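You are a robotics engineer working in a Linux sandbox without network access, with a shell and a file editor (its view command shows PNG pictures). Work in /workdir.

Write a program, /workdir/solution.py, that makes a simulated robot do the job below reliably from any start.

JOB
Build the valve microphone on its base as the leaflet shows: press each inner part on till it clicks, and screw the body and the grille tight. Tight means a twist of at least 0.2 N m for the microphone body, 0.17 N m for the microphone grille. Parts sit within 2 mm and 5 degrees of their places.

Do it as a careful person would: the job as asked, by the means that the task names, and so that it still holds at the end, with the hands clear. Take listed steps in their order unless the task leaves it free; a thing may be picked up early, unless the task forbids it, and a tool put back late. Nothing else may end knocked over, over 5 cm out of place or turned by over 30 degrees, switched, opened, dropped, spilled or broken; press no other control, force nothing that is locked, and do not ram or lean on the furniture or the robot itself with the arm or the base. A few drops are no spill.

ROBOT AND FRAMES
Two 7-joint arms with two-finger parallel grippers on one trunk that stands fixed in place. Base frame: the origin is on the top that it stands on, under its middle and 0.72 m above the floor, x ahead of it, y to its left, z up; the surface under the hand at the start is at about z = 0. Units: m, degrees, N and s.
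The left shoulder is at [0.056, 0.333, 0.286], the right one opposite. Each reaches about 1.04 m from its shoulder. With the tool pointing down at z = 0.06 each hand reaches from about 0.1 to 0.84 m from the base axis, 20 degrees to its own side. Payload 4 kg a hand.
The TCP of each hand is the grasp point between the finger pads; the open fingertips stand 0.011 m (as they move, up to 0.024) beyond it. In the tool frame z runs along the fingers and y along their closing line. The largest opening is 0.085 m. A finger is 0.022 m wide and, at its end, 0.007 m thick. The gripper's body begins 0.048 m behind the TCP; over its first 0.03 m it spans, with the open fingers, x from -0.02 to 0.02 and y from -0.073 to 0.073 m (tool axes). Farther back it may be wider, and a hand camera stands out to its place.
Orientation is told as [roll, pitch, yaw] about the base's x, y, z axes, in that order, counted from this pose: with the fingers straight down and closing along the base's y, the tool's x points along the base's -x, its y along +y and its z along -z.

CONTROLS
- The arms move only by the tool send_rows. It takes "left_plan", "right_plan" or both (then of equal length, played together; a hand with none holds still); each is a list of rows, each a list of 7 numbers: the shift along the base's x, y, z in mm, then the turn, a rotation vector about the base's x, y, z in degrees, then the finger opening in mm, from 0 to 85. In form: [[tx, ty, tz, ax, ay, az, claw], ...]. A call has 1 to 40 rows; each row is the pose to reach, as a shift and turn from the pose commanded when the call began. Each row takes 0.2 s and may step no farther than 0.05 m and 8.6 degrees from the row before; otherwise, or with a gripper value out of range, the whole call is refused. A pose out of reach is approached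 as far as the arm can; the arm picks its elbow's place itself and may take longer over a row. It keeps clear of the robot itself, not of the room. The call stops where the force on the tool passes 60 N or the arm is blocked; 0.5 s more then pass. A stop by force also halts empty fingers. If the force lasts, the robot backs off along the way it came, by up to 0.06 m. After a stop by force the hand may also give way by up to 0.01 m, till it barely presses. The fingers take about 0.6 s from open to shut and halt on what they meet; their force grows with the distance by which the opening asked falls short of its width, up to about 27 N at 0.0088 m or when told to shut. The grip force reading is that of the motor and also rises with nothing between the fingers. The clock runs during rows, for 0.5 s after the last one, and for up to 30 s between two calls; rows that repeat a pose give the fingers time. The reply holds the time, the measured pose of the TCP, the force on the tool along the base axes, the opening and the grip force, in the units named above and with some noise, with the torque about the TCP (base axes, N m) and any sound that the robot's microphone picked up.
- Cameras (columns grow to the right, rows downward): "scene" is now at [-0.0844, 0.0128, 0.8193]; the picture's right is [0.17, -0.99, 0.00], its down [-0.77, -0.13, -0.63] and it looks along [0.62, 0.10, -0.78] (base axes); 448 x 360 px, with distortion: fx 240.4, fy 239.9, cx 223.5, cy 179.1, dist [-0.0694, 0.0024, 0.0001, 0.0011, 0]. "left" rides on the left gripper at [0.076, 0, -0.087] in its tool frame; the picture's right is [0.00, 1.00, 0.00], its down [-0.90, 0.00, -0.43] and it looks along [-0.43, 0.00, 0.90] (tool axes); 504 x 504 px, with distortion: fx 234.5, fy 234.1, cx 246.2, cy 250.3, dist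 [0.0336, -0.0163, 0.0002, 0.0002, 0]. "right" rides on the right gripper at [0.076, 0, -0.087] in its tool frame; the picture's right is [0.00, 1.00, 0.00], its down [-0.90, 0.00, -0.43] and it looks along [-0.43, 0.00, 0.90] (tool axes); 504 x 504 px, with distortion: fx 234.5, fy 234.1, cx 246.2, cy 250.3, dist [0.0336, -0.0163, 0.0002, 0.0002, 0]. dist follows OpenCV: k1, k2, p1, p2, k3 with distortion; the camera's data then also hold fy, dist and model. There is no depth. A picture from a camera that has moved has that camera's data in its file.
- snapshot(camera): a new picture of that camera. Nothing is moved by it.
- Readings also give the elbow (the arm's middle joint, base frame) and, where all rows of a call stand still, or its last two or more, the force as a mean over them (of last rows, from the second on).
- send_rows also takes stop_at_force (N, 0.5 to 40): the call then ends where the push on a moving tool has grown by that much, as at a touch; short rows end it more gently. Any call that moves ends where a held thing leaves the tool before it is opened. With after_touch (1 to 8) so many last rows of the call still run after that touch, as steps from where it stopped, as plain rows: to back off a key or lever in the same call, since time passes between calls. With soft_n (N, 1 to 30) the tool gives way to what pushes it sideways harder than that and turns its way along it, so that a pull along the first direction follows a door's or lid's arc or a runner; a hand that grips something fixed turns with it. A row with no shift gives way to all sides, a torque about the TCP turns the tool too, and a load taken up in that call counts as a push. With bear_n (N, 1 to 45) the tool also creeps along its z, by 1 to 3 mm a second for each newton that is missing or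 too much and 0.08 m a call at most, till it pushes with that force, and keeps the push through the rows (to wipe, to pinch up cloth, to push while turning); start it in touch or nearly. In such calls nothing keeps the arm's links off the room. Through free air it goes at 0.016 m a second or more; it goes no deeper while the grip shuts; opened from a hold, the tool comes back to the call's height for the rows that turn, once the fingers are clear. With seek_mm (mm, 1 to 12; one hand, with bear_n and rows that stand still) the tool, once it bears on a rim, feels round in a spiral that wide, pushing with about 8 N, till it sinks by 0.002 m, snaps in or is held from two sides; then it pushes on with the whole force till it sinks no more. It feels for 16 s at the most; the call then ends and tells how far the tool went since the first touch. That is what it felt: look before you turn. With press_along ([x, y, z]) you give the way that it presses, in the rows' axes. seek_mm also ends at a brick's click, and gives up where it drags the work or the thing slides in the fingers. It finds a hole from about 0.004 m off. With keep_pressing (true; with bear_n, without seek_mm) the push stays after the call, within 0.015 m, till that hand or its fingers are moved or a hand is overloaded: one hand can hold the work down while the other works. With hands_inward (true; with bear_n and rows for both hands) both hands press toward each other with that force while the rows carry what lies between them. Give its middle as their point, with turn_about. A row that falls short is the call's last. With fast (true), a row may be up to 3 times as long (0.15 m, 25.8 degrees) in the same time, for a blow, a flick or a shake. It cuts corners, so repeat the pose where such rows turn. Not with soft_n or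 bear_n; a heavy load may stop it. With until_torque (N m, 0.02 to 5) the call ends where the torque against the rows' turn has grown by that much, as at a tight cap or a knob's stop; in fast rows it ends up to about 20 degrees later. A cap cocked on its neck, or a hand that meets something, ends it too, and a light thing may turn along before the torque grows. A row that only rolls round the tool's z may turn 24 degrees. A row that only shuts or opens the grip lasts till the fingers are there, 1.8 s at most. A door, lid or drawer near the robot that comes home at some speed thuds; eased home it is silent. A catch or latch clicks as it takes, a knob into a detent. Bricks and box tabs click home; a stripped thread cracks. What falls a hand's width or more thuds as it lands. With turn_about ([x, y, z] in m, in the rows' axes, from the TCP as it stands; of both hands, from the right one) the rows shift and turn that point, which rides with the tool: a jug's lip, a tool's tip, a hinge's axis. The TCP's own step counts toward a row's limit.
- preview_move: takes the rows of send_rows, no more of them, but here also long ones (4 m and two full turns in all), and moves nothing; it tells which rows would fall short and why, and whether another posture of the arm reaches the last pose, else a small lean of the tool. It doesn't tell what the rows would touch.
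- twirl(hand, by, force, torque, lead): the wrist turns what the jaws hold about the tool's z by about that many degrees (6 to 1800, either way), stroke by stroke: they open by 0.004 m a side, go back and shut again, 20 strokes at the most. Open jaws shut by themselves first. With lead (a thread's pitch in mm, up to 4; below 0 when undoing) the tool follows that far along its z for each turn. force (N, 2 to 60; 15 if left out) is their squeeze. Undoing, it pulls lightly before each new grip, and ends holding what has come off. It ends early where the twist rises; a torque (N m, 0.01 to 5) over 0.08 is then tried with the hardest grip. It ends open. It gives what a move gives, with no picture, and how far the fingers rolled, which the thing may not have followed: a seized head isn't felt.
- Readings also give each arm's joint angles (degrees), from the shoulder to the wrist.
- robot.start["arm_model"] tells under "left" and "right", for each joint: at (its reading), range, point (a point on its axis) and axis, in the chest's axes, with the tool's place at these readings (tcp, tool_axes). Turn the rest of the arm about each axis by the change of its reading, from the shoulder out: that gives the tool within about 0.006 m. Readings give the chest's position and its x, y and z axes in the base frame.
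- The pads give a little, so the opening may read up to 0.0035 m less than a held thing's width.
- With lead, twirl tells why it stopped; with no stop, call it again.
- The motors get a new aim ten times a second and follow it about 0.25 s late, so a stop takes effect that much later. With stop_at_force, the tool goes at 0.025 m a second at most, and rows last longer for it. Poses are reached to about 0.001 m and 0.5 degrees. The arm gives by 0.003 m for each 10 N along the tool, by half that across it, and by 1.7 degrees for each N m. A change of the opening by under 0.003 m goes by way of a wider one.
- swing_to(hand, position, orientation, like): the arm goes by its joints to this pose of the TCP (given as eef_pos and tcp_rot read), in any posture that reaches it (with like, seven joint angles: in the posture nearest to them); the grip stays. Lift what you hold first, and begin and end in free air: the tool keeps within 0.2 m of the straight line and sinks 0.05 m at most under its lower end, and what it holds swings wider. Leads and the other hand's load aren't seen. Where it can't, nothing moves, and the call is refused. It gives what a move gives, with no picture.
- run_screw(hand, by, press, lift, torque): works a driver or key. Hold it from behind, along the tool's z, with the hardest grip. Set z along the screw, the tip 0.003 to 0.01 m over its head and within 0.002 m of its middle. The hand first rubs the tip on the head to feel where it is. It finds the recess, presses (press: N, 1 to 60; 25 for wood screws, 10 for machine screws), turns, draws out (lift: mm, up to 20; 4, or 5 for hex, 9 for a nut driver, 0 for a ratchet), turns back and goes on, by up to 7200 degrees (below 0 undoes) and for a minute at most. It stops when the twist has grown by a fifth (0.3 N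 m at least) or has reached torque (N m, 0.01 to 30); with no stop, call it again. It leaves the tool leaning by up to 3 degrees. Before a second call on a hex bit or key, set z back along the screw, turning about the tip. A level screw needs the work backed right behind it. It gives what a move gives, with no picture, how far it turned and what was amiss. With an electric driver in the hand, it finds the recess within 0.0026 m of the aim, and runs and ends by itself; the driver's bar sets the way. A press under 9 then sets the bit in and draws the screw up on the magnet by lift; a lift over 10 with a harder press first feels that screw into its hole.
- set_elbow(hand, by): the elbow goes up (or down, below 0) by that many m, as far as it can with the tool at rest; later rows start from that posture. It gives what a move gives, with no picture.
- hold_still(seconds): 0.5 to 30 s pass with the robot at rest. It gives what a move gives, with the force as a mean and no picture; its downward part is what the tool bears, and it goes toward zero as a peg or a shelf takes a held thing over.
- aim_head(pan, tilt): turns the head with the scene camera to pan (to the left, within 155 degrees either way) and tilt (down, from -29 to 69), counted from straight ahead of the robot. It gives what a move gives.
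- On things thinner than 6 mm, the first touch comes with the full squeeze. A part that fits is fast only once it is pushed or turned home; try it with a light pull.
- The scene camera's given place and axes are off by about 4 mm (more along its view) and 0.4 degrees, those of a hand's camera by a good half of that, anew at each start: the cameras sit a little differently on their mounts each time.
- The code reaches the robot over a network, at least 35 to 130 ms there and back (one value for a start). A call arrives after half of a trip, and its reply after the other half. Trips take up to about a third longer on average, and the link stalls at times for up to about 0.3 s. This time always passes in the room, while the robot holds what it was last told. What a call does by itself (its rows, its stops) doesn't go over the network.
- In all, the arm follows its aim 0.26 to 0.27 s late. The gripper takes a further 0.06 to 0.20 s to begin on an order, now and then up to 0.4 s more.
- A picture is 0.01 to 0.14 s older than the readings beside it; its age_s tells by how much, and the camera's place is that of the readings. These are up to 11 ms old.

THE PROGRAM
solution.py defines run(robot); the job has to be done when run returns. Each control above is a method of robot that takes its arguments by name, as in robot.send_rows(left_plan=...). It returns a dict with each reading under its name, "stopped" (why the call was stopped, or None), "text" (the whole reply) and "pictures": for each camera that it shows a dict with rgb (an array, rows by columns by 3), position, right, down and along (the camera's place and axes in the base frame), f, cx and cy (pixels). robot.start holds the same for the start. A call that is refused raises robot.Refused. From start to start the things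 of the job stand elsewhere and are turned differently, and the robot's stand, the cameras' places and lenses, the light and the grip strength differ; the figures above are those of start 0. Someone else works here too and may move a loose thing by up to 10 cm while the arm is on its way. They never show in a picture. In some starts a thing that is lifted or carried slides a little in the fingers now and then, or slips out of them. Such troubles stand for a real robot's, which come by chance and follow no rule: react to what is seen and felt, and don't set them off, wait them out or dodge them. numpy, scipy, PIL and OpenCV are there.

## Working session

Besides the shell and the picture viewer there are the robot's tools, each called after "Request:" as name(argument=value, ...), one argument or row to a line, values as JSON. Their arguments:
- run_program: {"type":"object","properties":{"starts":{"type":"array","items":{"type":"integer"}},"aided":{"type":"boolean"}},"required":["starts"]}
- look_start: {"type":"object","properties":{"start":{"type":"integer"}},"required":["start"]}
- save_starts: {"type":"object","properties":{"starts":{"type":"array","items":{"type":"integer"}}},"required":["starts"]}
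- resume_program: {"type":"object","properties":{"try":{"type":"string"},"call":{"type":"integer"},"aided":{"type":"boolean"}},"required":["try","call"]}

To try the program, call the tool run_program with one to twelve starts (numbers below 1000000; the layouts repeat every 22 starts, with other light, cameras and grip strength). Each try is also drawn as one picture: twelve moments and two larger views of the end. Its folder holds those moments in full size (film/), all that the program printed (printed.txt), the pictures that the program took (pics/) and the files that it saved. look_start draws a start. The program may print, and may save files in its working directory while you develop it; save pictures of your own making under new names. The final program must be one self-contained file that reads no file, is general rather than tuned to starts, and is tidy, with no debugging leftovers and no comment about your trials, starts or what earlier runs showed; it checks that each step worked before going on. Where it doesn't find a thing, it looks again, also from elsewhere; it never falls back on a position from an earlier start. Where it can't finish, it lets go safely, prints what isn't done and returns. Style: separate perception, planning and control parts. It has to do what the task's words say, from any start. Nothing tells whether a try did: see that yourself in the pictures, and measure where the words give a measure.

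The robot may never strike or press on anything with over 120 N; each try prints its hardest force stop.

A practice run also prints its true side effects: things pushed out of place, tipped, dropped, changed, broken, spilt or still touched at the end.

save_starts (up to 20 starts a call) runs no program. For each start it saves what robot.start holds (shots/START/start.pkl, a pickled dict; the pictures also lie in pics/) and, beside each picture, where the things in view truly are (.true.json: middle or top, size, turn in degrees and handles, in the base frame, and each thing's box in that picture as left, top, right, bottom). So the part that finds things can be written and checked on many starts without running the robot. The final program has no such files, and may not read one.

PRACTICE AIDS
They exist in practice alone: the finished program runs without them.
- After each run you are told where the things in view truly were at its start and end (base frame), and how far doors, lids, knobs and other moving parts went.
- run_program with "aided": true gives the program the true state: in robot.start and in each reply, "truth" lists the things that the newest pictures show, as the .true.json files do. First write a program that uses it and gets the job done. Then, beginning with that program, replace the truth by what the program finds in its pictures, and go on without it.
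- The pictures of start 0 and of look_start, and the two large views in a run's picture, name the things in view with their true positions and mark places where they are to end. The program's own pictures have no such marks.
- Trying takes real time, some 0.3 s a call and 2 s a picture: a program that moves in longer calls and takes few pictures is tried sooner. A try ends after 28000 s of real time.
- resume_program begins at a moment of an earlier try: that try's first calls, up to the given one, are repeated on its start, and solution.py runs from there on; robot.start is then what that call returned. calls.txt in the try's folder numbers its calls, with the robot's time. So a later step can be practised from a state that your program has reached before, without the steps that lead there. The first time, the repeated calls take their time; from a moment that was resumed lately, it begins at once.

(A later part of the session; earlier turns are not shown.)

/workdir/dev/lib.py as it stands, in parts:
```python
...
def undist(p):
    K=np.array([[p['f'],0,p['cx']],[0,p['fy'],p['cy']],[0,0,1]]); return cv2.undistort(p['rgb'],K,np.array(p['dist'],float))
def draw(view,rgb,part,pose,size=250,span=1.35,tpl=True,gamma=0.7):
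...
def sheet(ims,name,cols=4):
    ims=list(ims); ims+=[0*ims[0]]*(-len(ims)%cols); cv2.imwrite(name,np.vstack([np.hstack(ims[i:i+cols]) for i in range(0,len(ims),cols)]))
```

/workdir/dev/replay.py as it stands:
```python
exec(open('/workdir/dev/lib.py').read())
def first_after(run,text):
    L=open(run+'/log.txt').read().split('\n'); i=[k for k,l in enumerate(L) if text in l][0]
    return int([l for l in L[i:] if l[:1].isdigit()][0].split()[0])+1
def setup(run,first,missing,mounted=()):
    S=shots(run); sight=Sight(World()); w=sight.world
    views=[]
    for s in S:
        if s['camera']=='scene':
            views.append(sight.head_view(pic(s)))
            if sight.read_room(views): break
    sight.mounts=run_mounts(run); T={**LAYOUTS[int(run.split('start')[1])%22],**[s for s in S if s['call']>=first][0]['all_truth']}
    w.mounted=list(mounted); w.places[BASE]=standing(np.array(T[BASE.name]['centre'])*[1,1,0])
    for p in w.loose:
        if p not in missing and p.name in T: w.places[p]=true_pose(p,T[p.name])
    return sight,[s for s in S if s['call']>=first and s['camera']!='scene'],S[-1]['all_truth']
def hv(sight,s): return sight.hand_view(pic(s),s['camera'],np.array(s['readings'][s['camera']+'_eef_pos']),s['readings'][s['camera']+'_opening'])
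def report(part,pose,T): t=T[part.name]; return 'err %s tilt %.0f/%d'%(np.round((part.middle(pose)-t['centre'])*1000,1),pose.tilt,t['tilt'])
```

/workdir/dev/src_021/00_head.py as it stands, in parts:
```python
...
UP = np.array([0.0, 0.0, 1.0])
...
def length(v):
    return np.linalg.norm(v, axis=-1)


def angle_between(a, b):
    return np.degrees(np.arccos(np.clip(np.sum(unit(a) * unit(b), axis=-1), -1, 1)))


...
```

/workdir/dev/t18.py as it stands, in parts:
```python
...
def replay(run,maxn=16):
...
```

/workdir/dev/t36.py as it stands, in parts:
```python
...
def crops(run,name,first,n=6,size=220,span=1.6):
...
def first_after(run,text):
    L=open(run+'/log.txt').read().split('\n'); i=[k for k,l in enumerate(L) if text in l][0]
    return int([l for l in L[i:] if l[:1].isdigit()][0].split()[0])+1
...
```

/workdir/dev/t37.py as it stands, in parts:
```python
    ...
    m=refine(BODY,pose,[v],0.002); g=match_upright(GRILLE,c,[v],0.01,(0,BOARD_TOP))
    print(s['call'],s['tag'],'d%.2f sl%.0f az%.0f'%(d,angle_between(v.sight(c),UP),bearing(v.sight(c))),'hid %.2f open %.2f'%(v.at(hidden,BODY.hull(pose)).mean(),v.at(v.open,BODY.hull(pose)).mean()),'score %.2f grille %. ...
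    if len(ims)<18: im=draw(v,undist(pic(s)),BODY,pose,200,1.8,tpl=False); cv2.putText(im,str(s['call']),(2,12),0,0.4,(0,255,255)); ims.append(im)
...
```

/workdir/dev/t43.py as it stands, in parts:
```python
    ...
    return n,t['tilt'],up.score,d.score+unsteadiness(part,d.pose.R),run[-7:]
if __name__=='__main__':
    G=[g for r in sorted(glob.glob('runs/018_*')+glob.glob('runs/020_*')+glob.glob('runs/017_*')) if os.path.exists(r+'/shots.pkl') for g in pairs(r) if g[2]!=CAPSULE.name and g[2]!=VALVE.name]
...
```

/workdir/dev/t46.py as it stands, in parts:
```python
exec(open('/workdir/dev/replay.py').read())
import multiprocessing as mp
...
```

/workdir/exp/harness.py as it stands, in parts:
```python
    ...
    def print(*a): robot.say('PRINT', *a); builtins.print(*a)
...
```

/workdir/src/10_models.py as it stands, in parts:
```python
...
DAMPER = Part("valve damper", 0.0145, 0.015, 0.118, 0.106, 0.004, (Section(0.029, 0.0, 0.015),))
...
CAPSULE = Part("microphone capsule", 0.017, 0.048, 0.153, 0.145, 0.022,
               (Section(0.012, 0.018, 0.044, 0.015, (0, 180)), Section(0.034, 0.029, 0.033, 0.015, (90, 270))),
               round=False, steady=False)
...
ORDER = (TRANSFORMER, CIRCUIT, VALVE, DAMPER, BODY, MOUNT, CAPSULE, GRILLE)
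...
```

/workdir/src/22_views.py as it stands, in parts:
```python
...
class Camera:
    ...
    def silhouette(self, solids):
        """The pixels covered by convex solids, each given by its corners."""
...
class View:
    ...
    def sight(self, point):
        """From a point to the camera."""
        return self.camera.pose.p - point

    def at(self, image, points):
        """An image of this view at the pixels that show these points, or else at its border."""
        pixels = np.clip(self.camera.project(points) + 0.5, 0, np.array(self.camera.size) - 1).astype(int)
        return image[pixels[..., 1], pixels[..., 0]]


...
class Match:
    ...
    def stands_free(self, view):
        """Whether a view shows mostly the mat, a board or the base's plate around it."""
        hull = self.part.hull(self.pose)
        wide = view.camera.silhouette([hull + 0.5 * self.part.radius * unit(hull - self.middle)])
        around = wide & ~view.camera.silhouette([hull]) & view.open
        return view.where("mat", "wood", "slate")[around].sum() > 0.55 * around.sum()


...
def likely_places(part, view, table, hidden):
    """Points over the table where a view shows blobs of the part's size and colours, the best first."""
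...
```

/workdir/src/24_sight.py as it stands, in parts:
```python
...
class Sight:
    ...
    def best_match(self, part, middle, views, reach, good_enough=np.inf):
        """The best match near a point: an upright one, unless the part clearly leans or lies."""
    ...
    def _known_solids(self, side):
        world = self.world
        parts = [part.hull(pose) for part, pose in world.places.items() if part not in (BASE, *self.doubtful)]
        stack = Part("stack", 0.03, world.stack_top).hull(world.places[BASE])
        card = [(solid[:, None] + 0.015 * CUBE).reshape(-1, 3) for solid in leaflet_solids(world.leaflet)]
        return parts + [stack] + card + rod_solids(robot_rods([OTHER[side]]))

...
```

Request:
run_program(
  starts=[166,167,168,169,170,171,172,173],
  aided=true,
)

```text
start 166: the program ran to its end; ended at 1184 s after 480 calls; force stops 0; side effects: none; picture: runs/022_start166/film.png
truly, at the start (base frame, m): microphone base middle [0.286, -0.023, 0.018], turned 71.0 degrees; output transformer middle [0.064, 0.213, 0.017], turned 163.0 degrees; round circuit board middle [0.203, 0.389, 0.01], turned 19.0 degrees; microphone valve middle [0.356, 0.218, 0.027], turned -34.0 degrees; valve damper middle [0.089, 0.128, 0.008], turned -169.0 degrees; microphone body middle [0.264, -0.172, 0.057], turned -14.0 degrees; capsule mount middle [0.238, -0.263, 0.02], turned -100.0 degrees; microphone capsule middle [0.062, -0.167, 0.024], turned -27.0 degrees; microphone grille middle [0.371, -0.283, 0.037], turned 31.0 degrees; microphone leaflet middle [0.514, 0.084, 0.133], turned -89.0 degrees; microphone insides board middle [0.227, 0.297, 0.009], turned -87.0 degrees; microphone shell board middle [0.22, -0.33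, 0.01], turned -90.0 degrees
truly, at the end (base frame, m): microphone base middle [0.286, -0.023, 0.018], turned 71.0 degrees; microphone body middle [0.286, -0.023, 0.082], turned 99.0 degrees; capsule mount middle [0.286, -0.023, 0.144], turned -138.0 degrees; microphone capsule middle [0.062, -0.167, 0.024], turned -27.0 degrees; microphone grille middle [0.371, -0.283, 0.037], turned 31.0 degrees
Trying again: the valve damper slipped out of the fingers.
Trying again: the microphone body slipped out of the fingers.
Trying again: the capsule mount slipped out of the fingers.
Giving up: the capsule mount is not to be found.
Not mounted: capsule mount, microphone capsule, microphone grille.

start 167: the program ran to its end; ended at 1024 s after 352 calls; force stops 0; side effects: none; picture: runs/022_start167/film.png
truly, at the start (base frame, m): microphone base middle [0.244, 0.001, 0.018], turned -87.0 degrees; output transformer middle [0.217, 0.146, 0.017], turned 173.0 degrees; round circuit board middle [0.085, 0.144, 0.01], turned 141.0 degrees; microphone valve middle [0.113, -0.049, 0.027], turned 94.0 degrees; valve damper middle [0.225, 0.242, 0.017], turned 147.0 degrees; microphone body middle [0.202, -0.149, 0.057], turned 65.0 degrees; capsule mount middle [0.312, -0.28, 0.015], turned 6.0 degrees; microphone capsule middle [0.224, -0.34, 0.033], turned -116.0 degrees; microphone grille middle [0.299, -0.406, 0.046], turned 20.0 degrees; microphone leaflet middle [0.498, 0.061, 0.133], turned -103.0 degrees; microphone shell board middle [0.231, -0.361, 0.01], turned -74.0 degrees; microphone insides board middle [0.218, 0.318, 0.009], turned -92.0 degrees
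truly, at the end (base frame, m): microphone base middle [0.244, 0.001, 0.018], turned -87.0 degrees; round circuit board middle [0.244, 0.001, 0.062], turned 1.0 degrees; microphone valve middle [0.244, 0.001, 0.091], turned 155.0 degrees; valve damper middle [0.274, 0.04, 0.03], turned 143.0 degrees; microphone body middle [0.202, -0.149, 0.057], turned 65.0 degrees; capsule mount middle [0.312, -0.28, 0.015], turned 6.0 degrees; microphone capsule middle [0.224, -0.34, 0.033], turned -116.0 degrees; microphone grille middle [0.299, -0.406, 0.046], turned 20.0 degrees
Trying again: the round circuit board slipped out of the fingers.
Trying again: the valve damper slipped out of the fingers.
Giving up: the valve damper is not to be found.
Not mounted: valve damper, microphone body, capsule mount, microphone capsule, microphone grille.

start 168: the program ran to its end; ended at 2028 s after 757 calls; force stops 0; side effects: none; picture: runs/022_start168/film.png
truly, at the start (base frame, m): microphone base middle [0.567, 0.277, 0.018], turned -153.0 degrees; output transformer middle [0.92, 0.035, 0.017], turned -107.0 degrees; round circuit board middle [0.808, 0.27, 0.01], turned -69.0 degrees; microphone valve middle [0.695, 0.18, 0.027], turned 7.0 degrees; valve damper middle [0.595, 0.142, 0.008], turned 155.0 degrees; microphone body middle [0.426, 0.022, 0.057], turned 25.0 degrees; capsule mount middle [0.293, 0.067, 0.02], turned -133.0 degrees; microphone capsule middle [0.282, 0.002, 0.024], turned -7.0 degrees; microphone grille middle [0.338, 0.26, 0.037], turned 85.0 degrees; microphone leaflet middle [0.571, -0.188, 0.133], turned -164.0 degrees; microphone shell board middle [0.22, 0.13, 0.01], turned 180.0 degrees
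truly, at the end (base frame, m): microphone base middle [0.567, 0.277, 0.018], turned -153.0 degrees; microphone body middle [0.567, 0.277, 0.082], turned 71.0 degrees; microphone grille middle [0.567, 0.277, 0.166], turned 117.0 degrees
Trying again: the output transformer slipped out of the fingers.
Trying again: the round circuit board slipped out of the fingers.
Trying again: the fingers met something on their way to the round circuit board.
Trying again: the valve damper slipped out of the fingers.
Trying again: the capsule mount slipped out of the fingers.
The microphone is built.

start 169: the program ran to its end; ended at 508 s after 208 calls; force stops 0; side effects: none; picture: runs/022_start169/film.png
truly, at the start (base frame, m): microphone base middle [0.087, -0.186, 0.018], turned 98.0 degrees; output transformer middle [0.224, 0.222, 0.017], turned -21.0 degrees; round circuit board middle [0.211, 0.097, 0.019], turned -91.0 degrees; microphone valve middle [0.149, -0.021, 0.027], turned 80.0 degrees; valve damper middle [0.334, 0.185, 0.008], turned 68.0 degrees; microphone body middle [0.26, -0.417, 0.057], turned 34.0 degrees; microphone capsule middle [0.248, -0.325, 0.024], turned -143.0 degrees; microphone grille middle [0.361, -0.218, 0.037], turned 67.0 degrees; microphone leaflet middle [0.545, -0.222, 0.133], turned -80.0 degrees; microphone insides board middle [0.22, 0.09, 0.009], turned -90.0 degrees; microphone shell board middle [0.157, -0.583, 0.01], turned -82.0 degrees
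truly, at the end (base frame, m): microphone base middle [0.087, -0.186, 0.018], turned 98.0 degrees; output transformer middle [0.087, -0.186, 0.042], turned -36.0 degrees; round circuit board middle [0.087, -0.186, 0.062], turned -61.0 degrees; microphone valve middle [0.051, -0.04, 0.011], turned 7.0 degrees; valve damper middle [0.334, 0.185, 0.008], turned 68.0 degrees; microphone body middle [0.26, -0.417, 0.057], turned 34.0 degrees; capsule mount middle [0.121, -0.578, 0.02], turned -164.0 degrees; microphone capsule middle [0.248, -0.325, 0.024], turned -143.0 degrees; microphone grille middle [0.361, -0.218, 0.037], turned 67.0 degrees; microphone shell board middle [0.157, -0.583, 0.01], turned -82.0 degrees
Trying again: the microphone valve slipped out of the fingers.
Trying again: no hand can take the microphone valve.
Trying again: no hand can take the microphone valve.
Trying again: no hand can take the microphone valve.
Trying again: no hand can take the microphone valve.
Trying again: no hand can take the microphone valve.
Giving up: the microphone valve could not be mounted.
Not mounted: microphone valve, valve damper, microphone body, capsule mount, microphone capsule, microphone grille.

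start 170: the program ran to its end; ended at 1280 s after 527 calls; force stops 0; side effects: none; picture: runs/022_start170/film.png
truly, at the start (base frame, m): microphone base middle [0.469, 0.028, 0.018], turned 139.0 degrees; output transformer middle [0.157, -0.081, 0.015], turned -140.0 degrees; round circuit board middle [0.297, 0.021, 0.01], turned 11.0 degrees; microphone valve middle [0.355, -0.181, 0.027], turned -73.0 degrees; valve damper middle [0.353, -0.029, 0.008], turned -24.0 degrees; microphone body middle [0.589, 0.102, 0.057], turned -21.0 degrees; capsule mount middle [0.736, 0.119, 0.011], turned -123.0 degrees; microphone capsule middle [0.617, 0.03, 0.024], turned 47.0 degrees; microphone grille middle [0.522, 0.172, 0.037], turned 19.0 degrees; microphone shell board middle [0.643, 0.268, 0.01], turned 53.0 degrees; microphone leaflet middle [0.218, 0.192, 0.133], turned 46.0 degrees; microphone insides board middle [0.202, -0.196, 0.009], turned 42.0 degrees
truly, at the end (base frame, m): microphone base middle [0.469, 0.028, 0.018], turned 139.0 degrees; microphone body middle [0.469, 0.028, 0.082], turned -5.0 degrees; microphone grille middle [0.469, 0.028, 0.166], turned 9.0 degrees
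Trying again: the output transformer slipped out of the fingers.
Trying again: the round circuit board slipped out of the fingers.
Trying again: the valve damper slipped out of the fingers.
Trying again: the capsule mount slipped out of the fingers.
The microphone is built.

start 171: the program ran to its end; ended at 1244 s after 548 calls; force stops 0; side effects: none; picture: runs/022_start171/film.png
truly, at the start (base frame, m): microphone base middle [0.589, 0.246, 0.018], turned 10.0 degrees; output transformer middle [0.916, 0.182, 0.026], turned -14.0 degrees; round circuit board middle [0.483, -0.007, 0.01], turned -108.0 degrees; microphone valve middle [0.74, 0.29, 0.027], turned 41.0 degrees; valve damper middle [0.824, 0.257, 0.008], turned 168.0 degrees; microphone body middle [0.218, -0.036, 0.026], turned -175.0 degrees; capsule mount middle [0.145, 0.221, 0.017], turned 128.0 degrees; microphone capsule middle [0.324, 0.052, 0.024], turned -115.0 degrees; microphone grille middle [0.411, 0.092, 0.037], turned -28.0 degrees; microphone leaflet middle [0.508, -0.181, 0.133], turned -170.0 degrees; microphone shell board middle [0.21, 0.129, 0.01], turned 180.0 degrees
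truly, at the end (base frame, m): microphone base middle [0.589, 0.246, 0.018], turned 10.0 degrees; microphone body middle [0.589, 0.246, 0.082], turned -51.0 degrees; capsule mount middle [0.589, 0.246, 0.143], turned 105.0 degrees; microphone capsule middle [0.562, 0.167, 0.013], turned -84.0 degrees; microphone grille middle [0.411, 0.092, 0.037], turned -28.0 degrees
Trying again: the round circuit board slipped out of the fingers.
Trying again: the valve damper slipped out of the fingers.
Trying again: the capsule mount slipped out of the fingers.
Trying again: the capsule mount slipped out of the fingers.
Trying again: the capsule mount slipped out of the fingers.
Trying again: the microphone capsule slipped out of the fingers.
Trying again: no hand can take the microphone capsule.
Trying again: no hand can take the microphone capsule.
Trying again: no hand can take the microphone capsule.
Trying again: no hand can take the microphone capsule.
Trying again: no hand can take the microphone capsule.
Giving up: the microphone capsule could not be mounted.
Not mounted: microphone capsule, microphone grille.

start 172: the program ran to its end; ended at 1363 s after 566 calls; force stops 0; side effects: none; picture: runs/022_start172/film.png
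truly, at the start (base frame, m): microphone base middle [0.41, 0.228, 0.018], turned -17.0 degrees; output transformer middle [0.727, 0.246, 0.017], turned -4.0 degrees; round circuit board middle [0.88, 0.077, 0.01], turned 171.0 degrees; microphone valve middle [0.51, 0.023, 0.027], turned 92.0 degrees; valve damper middle [0.385, 0.081, 0.008], turned 150.0 degrees; microphone body middle [-0.018, 0.169, 0.057], turned 31.0 degrees; capsule mount middle [0.155, 0.254, 0.015], turned -54.0 degrees; microphone capsule middle [0.371, -0.002, 0.024], turned -151.0 degrees; microphone grille middle [0.295, 0.018, 0.037], turned 83.0 degrees; microphone leaflet middle [0.532, -0.194, 0.133], turned 180.0 degrees; microphone shell board middle [0.128, 0.148, 0.01], turned -173.0 degrees
truly, at the end (base frame, m): microphone base middle [0.41, 0.228, 0.018], turned -17.0 degrees; microphone body middle [0.41, 0.228, 0.082], turned 171.0 degrees; microphone grille middle [0.41, 0.228, 0.166], turned -3.0 degrees
Trying again: the round circuit board slipped out of the fingers.
Trying again: the fingers met something on their way to the round circuit board.
Trying again: the valve damper slipped out of the fingers.
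Trying again: the capsule mount slipped out of the fingers.
Trying again: the microphone grille slipped out of the fingers.
The microphone is built.

start 173: the program ran to its end; ended at 1333 s after 515 calls; force stops 0; side effects: none; picture: runs/022_start173/film.png
truly, at the start (base frame, m): microphone base middle [0.523, 0.129, 0.018], turned -178.0 degrees; output transformer middle [0.505, -0.137, 0.017], turned -79.0 degrees; round circuit board middle [0.359, -0.126, 0.019], turned 79.0 degrees; microphone valve middle [0.351, -0.045, 0.027], turned -144.0 degrees; valve damper middle [0.273, -0.228, 0.014], turned 96.0 degrees; microphone body middle [0.887, 0.238, 0.057], turned 81.0 degrees; capsule mount middle [0.734, 0.432, 0.017], turned -4.0 degrees; microphone capsule middle [0.597, 0.396, 0.024], turned -101.0 degrees; microphone grille middle [0.792, 0.098, 0.037], turned -12.0 degrees; microphone leaflet middle [0.246, 0.227, 0.133], turned 36.0 degrees; microphone insides board middle [0.276, -0.12, 0.009], turned 45.0 degrees
truly, at the end (base frame, m): microphone base middle [0.523, 0.129, 0.018], turned -178.0 degrees; microphone body middle [0.523, 0.129, 0.082], turned 55.0 degrees; capsule mount middle [0.523, 0.129, 0.143], turned -58.0 degrees; microphone grille middle [0.804, 0.09, 0.037], turned -73.0 degrees
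Trying again: the valve damper slipped out of the fingers.
Trying again: the microphone body slipped out of the fingers.
Trying again: the capsule mount slipped out of the fingers.
Trying again: the microphone capsule slipped out of the fingers.
Giving up: the microphone capsule is not to be found.
Not mounted: microphone capsule, microphone grille.
```

```bash
cd /workdir; for r in 167 171 173; do echo "=== $r"; grep -n "TESTDROP\|PRINT\|grasp\|FOUND\|LOSE" runs/022_start$r/log.txt | tail -n 28 | cut -c1-200; done
```

```text
=== 167
18:#   hint transformer 1.09 FOUND err=[1.0, 0.9, -0.5] tilt 0/0
20:#   hint board 0.78 FOUND err=[1.0, 0.8, 0.0] tilt 0/0?
21:#   hint body 0.68 FOUND err=[-0.9, 0.0, -0.5] tilt 0/0
34:#   hint valve 0.94 FOUND err=[-0.3, 0.8, -0.5] tilt 0/0
35:#   hint damper 0.9 FOUND err=[1.7, -0.4, -0.5] tilt 0/0
57:#   hint grille 1.06 FOUND err=[-0.0, -0.1, -0.0] tilt 0/0
58:#   hint capsule 0.72 FOUND err=[1.1, 0.2, -0.0] tilt 0/0?
97:#   hint mount 0.87 FOUND err=[-0.8, -0.1, -0.5] tilt 18/19
106:# grasp ('right', 0.3, 0.03, 0.054, 'slant 0', None, 0.0) 0.1s
144:# grasp ('right', 0.8, 0.023, 0.047, 'slant 0', None, 0.0) 0.1s
157:# TESTDROP round circuit board [0.113, 0.136, 0.105]
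161:# PRINT Trying again: the round circuit board slipped out of the fingers.
162:# LOSE board {'name': 'round circuit board', 'centre': [0.085, 0.144, 0.01], 'size': [0.041, 0.041, 0.02], 'yaw': 141.0, 'tilt': 0, 'foot_top_z': [0.0, 0.02]}
169:#   hint board 0.9 FOUND err=[0.6, 1.1, 0.4] tilt 179/180
180:# grasp ('right', 8.2, 0.041, 0.065, 'slant 115', [0.13, 0.18, 0.02], 70.0) 0.3s
204:# LOSE board {'name': 'round circuit board', 'centre': [0.096, 0.191, 0.01], 'size': [0.041, 0.041, 0.02], 'yaw': -97.0, 'tilt': 180, 'foot_top_z': [0.0, 0.02]}
211:#   hint board 0.87 FOUND err=[0.3, -0.1, 0.0] tilt 0/0
218:# grasp ('right', 0.3, 0.023, 0.047, 'slant 0', None, 0.0) 0.1s
258:# grasp ('right', 0.7, 0.021, 0.045, 'slant 0', None, 0.0) 0.1s
297:# grasp ('right', 0.2, 0.029, 0.053, 'slant 0', None, 0.0) 0.1s
312:# TESTDROP valve damper [0.251, 0.012, 0.177]
316:# PRINT Trying again: the valve damper slipped out of the fingers.
317:# LOSE damper {'name': 'valve damper', 'centre': [0.225, 0.242, 0.017], 'size': [0.029, 0.029, 0.015], 'yaw': 147.0, 'tilt': 0, 'foot_top_z': [0.009, 0.024]}
471:# PRINT Giving up: the valve damper is not to be found.
476:# PRINT Not mounted: valve damper, microphone body, capsule mount, microphone capsule, microphone grille.
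=== 171
506:# LOSE mount {'name': 'capsule mount', 'centre': [0.145, 0.221, 0.017], 'size': [0.041, 0.041, 0.021], 'yaw': 128.0, 'tilt': 31, 'foot_top_z': [-0.007, 0.04]}
514:#   hint mount 0.86 FOUND err=[-0.4, -0.1, -0.4] tilt 19/19
525:# grasp ('right', 4.5, 0.041, 0.065, 'slant 30', [0.39, 0.24, 0.0], 0.0) 0.3s
541:# PRINT Trying again: the capsule mount slipped out of the fingers.
542:# LOSE mount {'name': 'capsule mount', 'centre': [0.145, 0.228, 0.015], 'size': [0.041, 0.041, 0.021], 'yaw': 126.0, 'tilt': 19, 'foot_top_z': [-0.004, 0.034]}
549:#   hint mount 1.08 FOUND err=[0.3, 0.0, -0.5] tilt 0/0
557:# grasp ('left', 2.4, 0.019, 0.043, 'slant 0', None, 0.0) 0.1s
574:# PRINT Trying again: the capsule mount slipped out of the fingers.
575:# LOSE mount {'name': 'capsule mount', 'centre': [0.377, 0.223, 0.011], 'size': [0.041, 0.041, 0.021], 'yaw': 88.0, 'tilt': 0, 'foot_top_z': [0.0, 0.021]}
582:#   hint mount 1.07 FOUND err=[0.6, 0.2, -0.5] tilt 0/0
590:# grasp ('left', 0.2, 0.019, 0.043, 'slant 0', None, 0.0) 0.1s
640:# grasp ('left', 0.6, 0.012, 0.036, 'slant 0', None, 0.0) 0.1s
654:# TESTDROP microphone capsule [0.526, 0.139, 0.239]
658:# PRINT Trying again: the microphone capsule slipped out of the fingers.
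659:# LOSE capsule {'name': 'microphone capsule', 'centre': [0.324, 0.052, 0.024], 'size': [0.034, 0.014, 0.048], 'yaw': -115.0, 'tilt': 0, 'foot_top_z': [0.0, 0.048]}
670:#   hint capsule 0.93 FOUND err=[-0.7, 0.1, 0.1] tilt 83/79?
682:# grasp None 0.2s
683:# PRINT Trying again: no hand can take the microphone capsule.
694:# grasp None 0.2s
695:# PRINT Trying again: no hand can take the microphone capsule.
706:# grasp None 0.2s
707:# PRINT Trying again: no hand can take the microphone capsule.
718:# grasp None 0.1s
719:# PRINT Trying again: no hand can take the microphone capsule.
730:# grasp None 0.2s
731:# PRINT Trying again: no hand can take the microphone capsule.
732:# PRINT Giving up: the microphone capsule could not be mounted.
736:# PRINT Not mounted: microphone capsule, microphone grille.
=== 173
179:# grasp ('left', 4.1, 0.029, 0.053, 'slant 15', [0.36, -0.24, 0.0], 0.0) 0.2s
194:# TESTDROP valve damper [0.305, -0.248, 0.088]
198:# PRINT Trying again: the valve damper slipped out of the fingers.
199:# LOSE damper {'name': 'valve damper', 'centre': [0.273, -0.228, 0.014], 'size': [0.029, 0.029, 0.015], 'yaw': 96.0, 'tilt': 30, 'foot_top_z': [-0.001, 0.029]}
206:#   hint damper 1.03 FOUND err=[-0.2, -0.7, -0.5] tilt 0/0
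215:# grasp ('left', 0.2, 0.029, 0.053, 'slant 0', None, 0.0) 0.1s
252:# grasp ('left', 3.4, 0.052, 0.076, 'slant 30', [0.69, 0.18, 0.0], 0.0) 1.2s
266:# TESTDROP microphone body [0.787, 0.221, 0.196]
270:# PRINT Trying again: the microphone body slipped out of the fingers.
271:# LOSE body {'name': 'microphone body', 'centre': [0.887, 0.238, 0.057], 'size': [0.052, 0.052, 0.113], 'yaw': 81.0, 'tilt': 0, 'foot_top_z': [0.0, 0.113]}
278:#   hint body 0.7 FOUND err=[0.7, 0.0, -0.9] tilt 90/90?
288:# grasp ('left', 3.9, 0.052, 0.076, 'slant 120', [0.7, 0.2, 0.03], 90.0) 0.4s
308:# LOSE body {'name': 'microphone body', 'centre': [0.862, 0.159, 0.026], 'size': [0.052, 0.052, 0.113], 'yaw': 41.0, 'tilt': 90, 'foot_top_z': [-0.011, 0.063]}
315:#   hint body 0.88 FOUND err=[-0.6, -0.4, -0.8] tilt 90/90
325:# grasp ('left', 4.6, 0.052, 0.076, 'slant 60', [0.63, -0.03, 0.0], 0.0) 0.5s
353:# grasp ('left', 0.6, 0.052, 0.076, 'slant 0', None, 0.0) 0.1s
403:# grasp ('left', 4.3, 0.041, 0.065, 'slant 30', [0.69, 0.51, 0.0], 0.0) 0.2s
416:# TESTDROP capsule mount [0.736, 0.466, 0.088]
420:# PRINT Trying again: the capsule mount slipped out of the fingers.
421:# LOSE mount {'name': 'capsule mount', 'centre': [0.734, 0.432, 0.017], 'size': [0.041, 0.041, 0.021], 'yaw': -4.0, 'tilt': 31, 'foot_top_z': [-0.007, 0.041]}
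428:#   hint mount 0.98 FOUND err=[0.1, -0.3, -0.5] tilt 0/0
436:# grasp ('left', 0.3, 0.019, 0.043, 'slant 0', None, 0.0) 0.1s
494:# grasp ('left', 0.7, 0.012, 0.036, 'slant 0', None, 0.0) 0.2s
508:# TESTDROP microphone capsule [0.556, 0.142, 0.242]
512:# PRINT Trying again: the microphone capsule slipped out of the fingers.
513:# LOSE capsule {'name': 'microphone capsule', 'centre': [0.597, 0.396, 0.024], 'size': [0.034, 0.014, 0.048], 'yaw': -101.0, 'tilt': 0, 'foot_top_z': [0.0, 0.048]}
692:# PRINT Giving up: the microphone capsule is not to be found.
695:# PRINT Not mounted: microphone capsule, microphone grille.
```

```bash
cd /workdir && cat > dev/t47.py <<'EOF'
exec(open('/workdir/dev/t36.py').read().split("if __name__")[0])
ims=[]
for r,n,t,sp in (('166','capsule mount','TESTDROP capsule mount',3),('167','damper','TESTDROP valve damper',4),('169','microphone valve','TESTDROP',3.5),('171','microphone capsule','TESTDROP microphone capsule',3),('173','microphone capsule','TESTDROP microphone capsule',3)):
    run='runs/022_start'+r
    try: ims+=crops(run,n,first_after(run,t),span=sp)
    except IndexError: print(r,'never seen')
sheet(ims,'view/drops.png',6)
EOF
python3 dev/t47.py
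```

```text
<string>:22: RuntimeWarning: invalid value encountered in scalar power
```

View /workdir/view/drops.png

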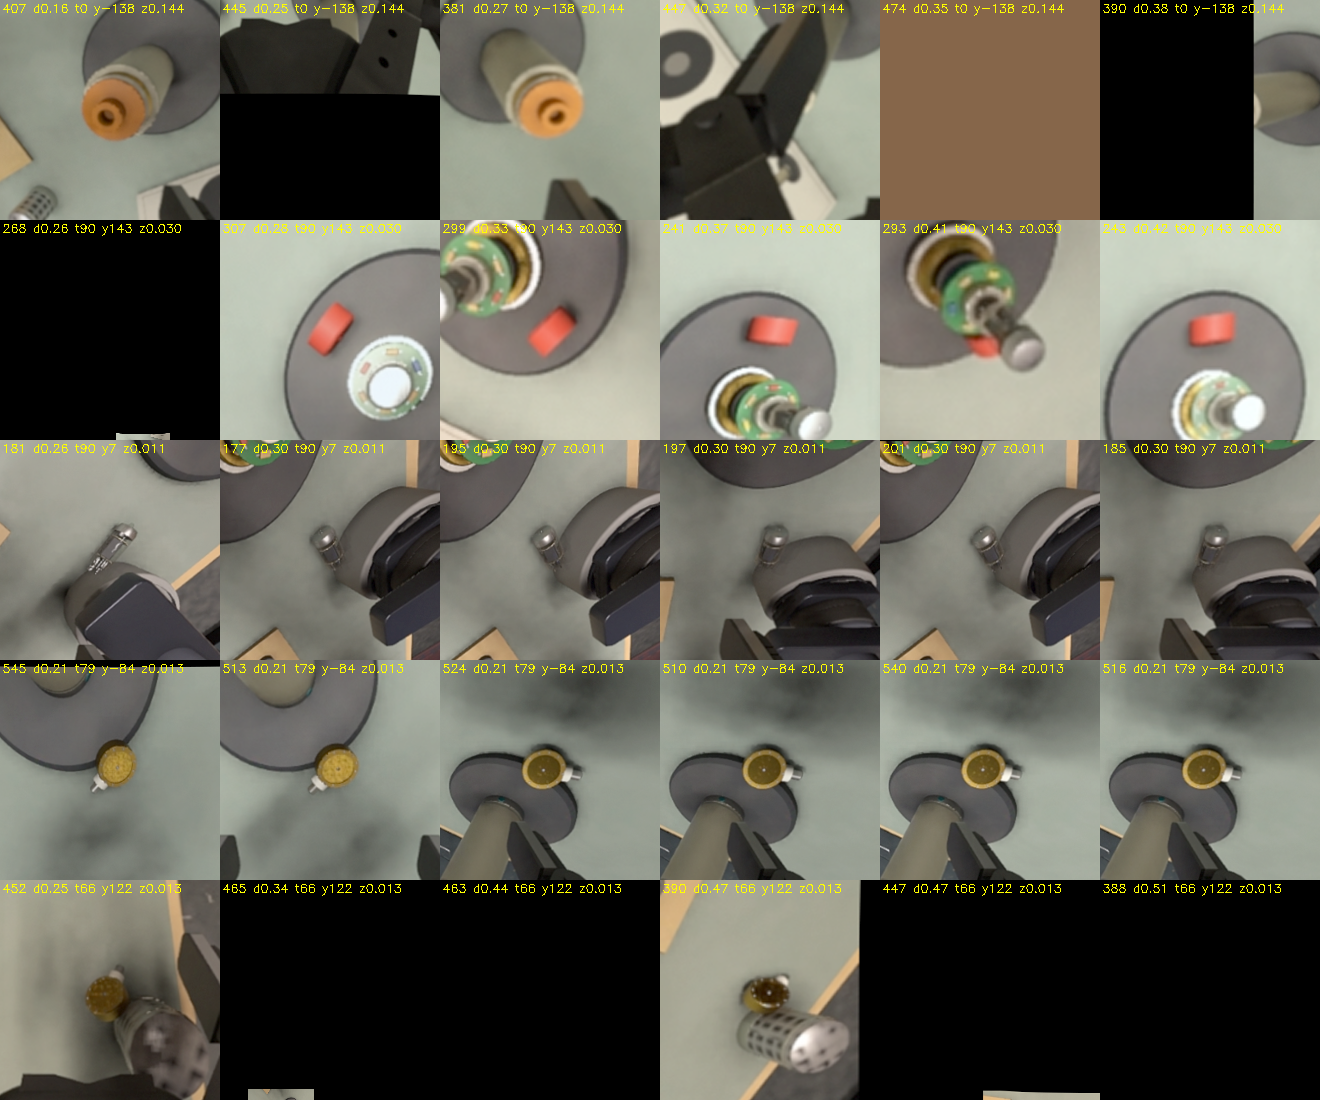

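```bash
cd /workdir && cat > dev/t48.py <<'EOF'
exec(open('/workdir/dev/replay.py').read())
def an(r,part,text,n,span=2):
    run='runs/022_start'+r; sight,S,T=setup(run,first_after(run,text),[part],ORDER[:n]); w=sight.world; c=np.array(T[part.name]['centre']) if part.name in T else None; ims=[]
    for s in S:
        t=[x for x in s['truth'] if x['name']==part.name]
        if not t: continue
        c=np.array(t[0]['centre']); v=hv(sight,s)
        if length(v.sight(c))>0.68 or not v.at(v.open,c[None])[0]: continue
        hidden=v.camera.silhouette(sight._known_solids(v.side)); pl=likely_places(part,v,w.table,hidden)[:4]
        near=[p for p in pl if length((p-c)[:2])<0.04]
        m=sight.best_match(part,near[0],[v],0.006+part.height/10,0.75) if near else None
        m2=sight.best_match(part,c,[v],0.004)
        print(s['call'],'d%.2f sl%.0f'%(length(v.sight(c)),angle_between(v.sight(c),UP)),'hid',v.at(hidden,c[None]),np.round(length((pl-c)[:,:2]),3),m and ('%.2f'%m.score,m.stands_free(v),report(part,m.pose,{part.name:t[0]})),'ideal %.2f'%m2.score,report(part,m2.pose,{part.name:t[0]}))
        ims.append(draw(v,undist(pic(s)),part,m2.pose,220,span))
    return ims[:12]
if __name__=='__main__':
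    ims=an('167',DAMPER,'TESTDROP valve damper',3)+an('173',CAPSULE,'TESTDROP microphone capsule',6,3); sheet(ims,'view/d167.png',6)
EOF
python3 dev/t48.py; sed -n 317,345p runs/022_start167/log.txt | grep "^#" | cut -c1-200
```

```text
238 d0.42 sl38 hid [ True] [] None ideal 0.63 err [ 1.4 -0.1  1.4] tilt 103/90
241 d0.37 sl26 hid [False] [0.01] ('0.73', np.False_, 'err [ 0.6 -0.2  0.5] tilt 89/90') ideal 0.73 err [ 0.6 -0.2  0.5] tilt 89/90
243 d0.42 sl15 hid [False] [0.01] ('0.73', np.False_, 'err [-0.  -0.9  0.4] tilt 91/90') ideal 0.73 err [ 1.2 -0.   0.4] tilt 88/90
245 d0.42 sl6 hid [False] [0.] ('0.73', np.False_, 'err [-0.   0.2  0.4] tilt 91/90') ideal 0.74 err [-0.   0.2  0.4] tilt 91/90
247 d0.43 sl15 hid [False] [0.01] ('0.67', np.False_, 'err [1.4 1.9 1.5] tilt 79/90') ideal 0.68 err [1.4 1.9 1.6] tilt 79/90
249 d0.53 sl41 hid [False] [0.03] ('0.63', np.False_, 'err [5.  6.4 1.5] tilt 63/90') ideal 0.62 err [-0.   5.9 -3.8] tilt 133/90
254 d0.66 sl52 hid [ True] [] None ideal 0.56 err [-2.5  1.3  0.8] tilt 93/90
256 d0.52 sl39 hid [False] [0.01] ('0.59', np.False_, 'err [-1.1  1.7  1.4] tilt 44/90') ideal 0.59 err [-1.1  1.7  1.3] tilt 43/90
273 d0.50 sl33 hid [False] [0.02] ('0.60', np.False_, 'err [-5.   1.4 -5.2] tilt 36/90') ideal 0.63 err [-0.4  2.6  0.4] tilt 90/90
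293 d0.41 sl41 hid [ True] [] None ideal 0.42 err [ 18.8  11.2 -14.6] tilt 60/90
295 d0.37 sl32 hid [False] [0.02] ('0.64', np.False_, 'err [0.8 2.1 1.2] tilt 83/90') ideal 0.63 err [2.2 3.3 1.4] tilt 77/90
297 d0.28 sl29 hid [False] [0.01] ('0.69', np.False_, 'err [ 3.1  1.2 -3. ] tilt 79/90') ideal 0.69 err [ 2.7  1.3 -2.1] tilt 80/90
299 d0.33 sl23 hid [False] [0.01] ('0.73', np.False_, 'err [-0.1 -0.1  0.4] tilt 89/90') ideal 0.73 err [-0.1 -0.1  0.4] tilt 89/90
307 d0.28 sl9 hid [False] [0.01] ('0.79', np.False_, 'err [0.6 0.6 0.6] tilt 84/90') ideal 0.79 err [0.6 0.7 0.5] tilt 84/90
312 d0.49 sl47 hid [ True] [] None ideal 0.57 err [ 7.  17.5 -9.7] tilt 60/90
325 d0.36 sl20 hid [False] [0.01] ('0.74', np.False_, 'err [-0.3  0.1  0.2] tilt 90/90') ideal 0.74 err [-0.3  0.1  0.2] tilt 90/90
390 d0.47 sl39 hid [False] [0.02 0.53] ('0.75', np.True_, 'err [ 0.2 -1.4 -2.7] tilt 89/66') ideal 0.77 err [ 0.2 -1.1 -2.9] tilt 89/66
392 d0.24 sl17 hid [False] [0.] ('0.84', np.True_, 'err [0.7 0.9 0.5] tilt 65/66') ideal 0.88 err [0.6 1.5 0.1] tilt 64/66
394 d0.46 sl24 hid [False] [0.01] ('0.82', np.True_, 'err [-15.2  -2.6  11. ] tilt 0/66') ideal 0.96 err [ 0.5 -2.5  1.2] tilt 80/66
398 d0.60 sl45 hid [False] [0.02] ('0.84', np.True_, 'err [-21.2   3.6  11. ] tilt 0/66') ideal 0.92 err [-8.  -0.6  8.8] tilt 77/66
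404 d0.46 sl23 hid [False] [0.01] ('0.88', np.True_, 'err [ -5.5 -11.7  -3.5] tilt 90/66') ideal 0.88 err [ -6.  -10.6  -1. ] tilt 90/66
443 d0.41 sl37 hid [ True] [0.02] ('0.58', np.True_, 'err [-19.3  -8.4   6.2] tilt 66/66') ideal 0.46 err [-17.1  -6.1  11. ] tilt 0/66
449 d0.54 sl60 hid [False] [0.03 0.21] ('0.62', np.True_, 'err [-12.9  -0.8   6.2] tilt 72/66') ideal 0.64 err [-9.4 -0.5  4. ] tilt 72/66
452 d0.25 sl8 hid [False] [0.01] ('0.89', np.True_, 'err [-0.2  2.7  1.2] tilt 90/66') ideal 0.87 err [-0.2  2.7  1.5] tilt 90/66
# LOSE damper {'name': 'valve damper', 'centre': [0.225, 0.242, 0.017], 'size': [0.029, 0.029, 0.015], 'yaw': 147.0, 'tilt': 0, 'foot_top_z': [0.009, 0.024]}
# searched 0.0s missing ['damper'] hints [] unsearched 427
# searched 1.3s missing ['damper'] hints [] unsearched 383
# searched 1.0s missing ['damper'] hints [] unsearched 377
# searched 1.3s missing ['damper'] hints [] unsearched 345
# searched 0.9s missing ['damper'] hints [] unsearched 335
# searched 1.1s missing ['damper'] hints [] unsearched 291
# searched 0.0s missing ['damper'] hints [] unsearched 253
# searched 0.0s missing ['damper'] hints [] unsearched 172
```

View /workdir/view/d167.png

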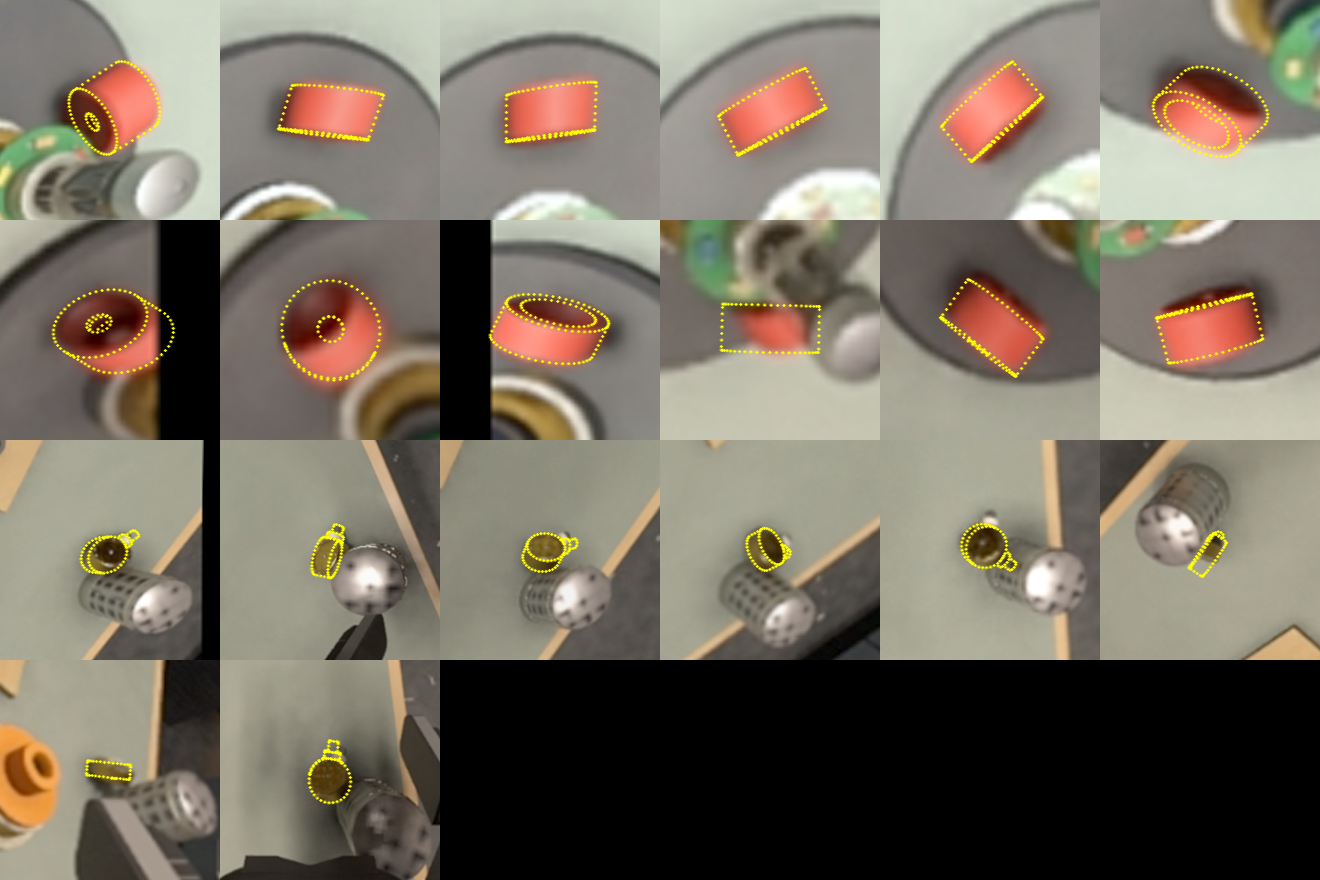

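```bash
cd /workdir && sed -n 513,692p runs/022_start173/log.txt | grep "^#\|snapshot" | cut -c1-160 | head -60; grep -n "grille" runs/022_start173/log.txt | cut -c1-160 | tail -5
```

```text
# LOSE capsule {'name': 'microphone capsule', 'centre': [0.597, 0.396, 0.024], 'size': [0.034, 0.014, 0.048], 'yaw': -101.0, 'tilt': 0, 'foot_top_z': [0.0, 0.04
386 snapshot left search
# searched 0.1s missing ['capsule'] hints [] unsearched 392
388 snapshot left search
# searched 2.0s missing ['capsule'] hints [] unsearched 366
390 snapshot left search
# searched 2.9s missing ['capsule'] hints [('capsule', 0.77)] unsearched 336
392 snapshot left search
# searched 0.2s missing ['capsule'] hints [('capsule', 0.77)] unsearched 332
394 snapshot left search
# searched 0.3s missing ['capsule'] hints [] unsearched 326
396 snapshot left search
# searched 0.0s missing ['capsule'] hints [] unsearched 266
398 snapshot left search
# searched 0.3s missing ['capsule'] hints [] unsearched 264
400 snapshot left search
# searched 0.1s missing ['capsule'] hints [] unsearched 231
402 snapshot left search
# searched 6.1s missing ['capsule'] hints [] unsearched 205
404 snapshot left search
# searched 0.3s missing ['capsule'] hints [] unsearched 187
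407 snapshot left search
# searched 0.1s missing ['capsule'] hints [] unsearched 171
412 snapshot left search
# searched 5.1s missing ['capsule'] hints [] unsearched 138
416 snapshot left search
# searched 2.1s missing ['capsule'] hints [] unsearched 130
420 snapshot left search
# searched 0.1s missing ['capsule'] hints [] unsearched 94
423 snapshot left search
# searched 0.1s missing ['capsule'] hints [] unsearched 76
425 snapshot left search
# searched 0.1s missing ['capsule'] hints [] unsearched 69
427 snapshot left search
# searched 0.1s missing ['capsule'] hints [] unsearched 65
430 snapshot left search
# searched 2.0s missing ['capsule'] hints [] unsearched 52
434 snapshot right search
# searched 0.0s missing ['capsule'] hints [] unsearched 45
436 snapshot right search
# searched 0.1s missing ['capsule'] hints [] unsearched 44
438 snapshot right search
# searched 0.0s missing ['capsule'] hints [] unsearched 41
443 snapshot right search
# searched 0.1s missing ['capsule'] hints [] unsearched 422
445 snapshot right search
# searched 0.1s missing ['capsule'] hints [] unsearched 374
447 snapshot right search
# searched 0.1s missing ['capsule'] hints [] unsearched 362
449 snapshot right search
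# searched 3.8s missing ['capsule'] hints [('capsule', 0.62), ('capsule', 0.64)] unsearched 350
452 snapshot right search
#   hint capsule 0.64 refuted err=[-26.6, 201.9, -3.3] tilt 89/66
#   hint capsule 0.62 refuted err=[-6.4, 0.0, 2.5] tilt 74/66
# searched 5.9s missing ['capsule'] hints [] unsearched 313
454 snapshot right search
# searched 1.7s missing ['capsule'] hints [] unsearched 291
458 snapshot left search
# searched 0.1s missing ['capsule'] hints [] unsearched 245
461 snapshot left search
27:# searched 1.8s missing ['transformer', 'board', 'valve', 'damper', 'body', 'mount', 'capsule', 'grille'] hints [('body', 1.02), ('mount', 0.79), ('capsule',
30:# searched 1.8s missing ['transformer', 'board', 'damper', 'body', 'mount', 'grille'] hints [('body', 1.02), ('mount', 0.79), ('grille', 1.06), ('transformer
31:# searched 0.1s missing ['transformer', 'board', 'damper', 'body', 'mount', 'grille'] hints [('body', 1.02), ('mount', 0.79), ('grille', 1.06), ('transformer
36:#   hint grille 1.06 FOUND err=[-0.4, -1.0, -0.0] tilt 0/0
695:# PRINT Not mounted: microphone capsule, microphone grille.
```

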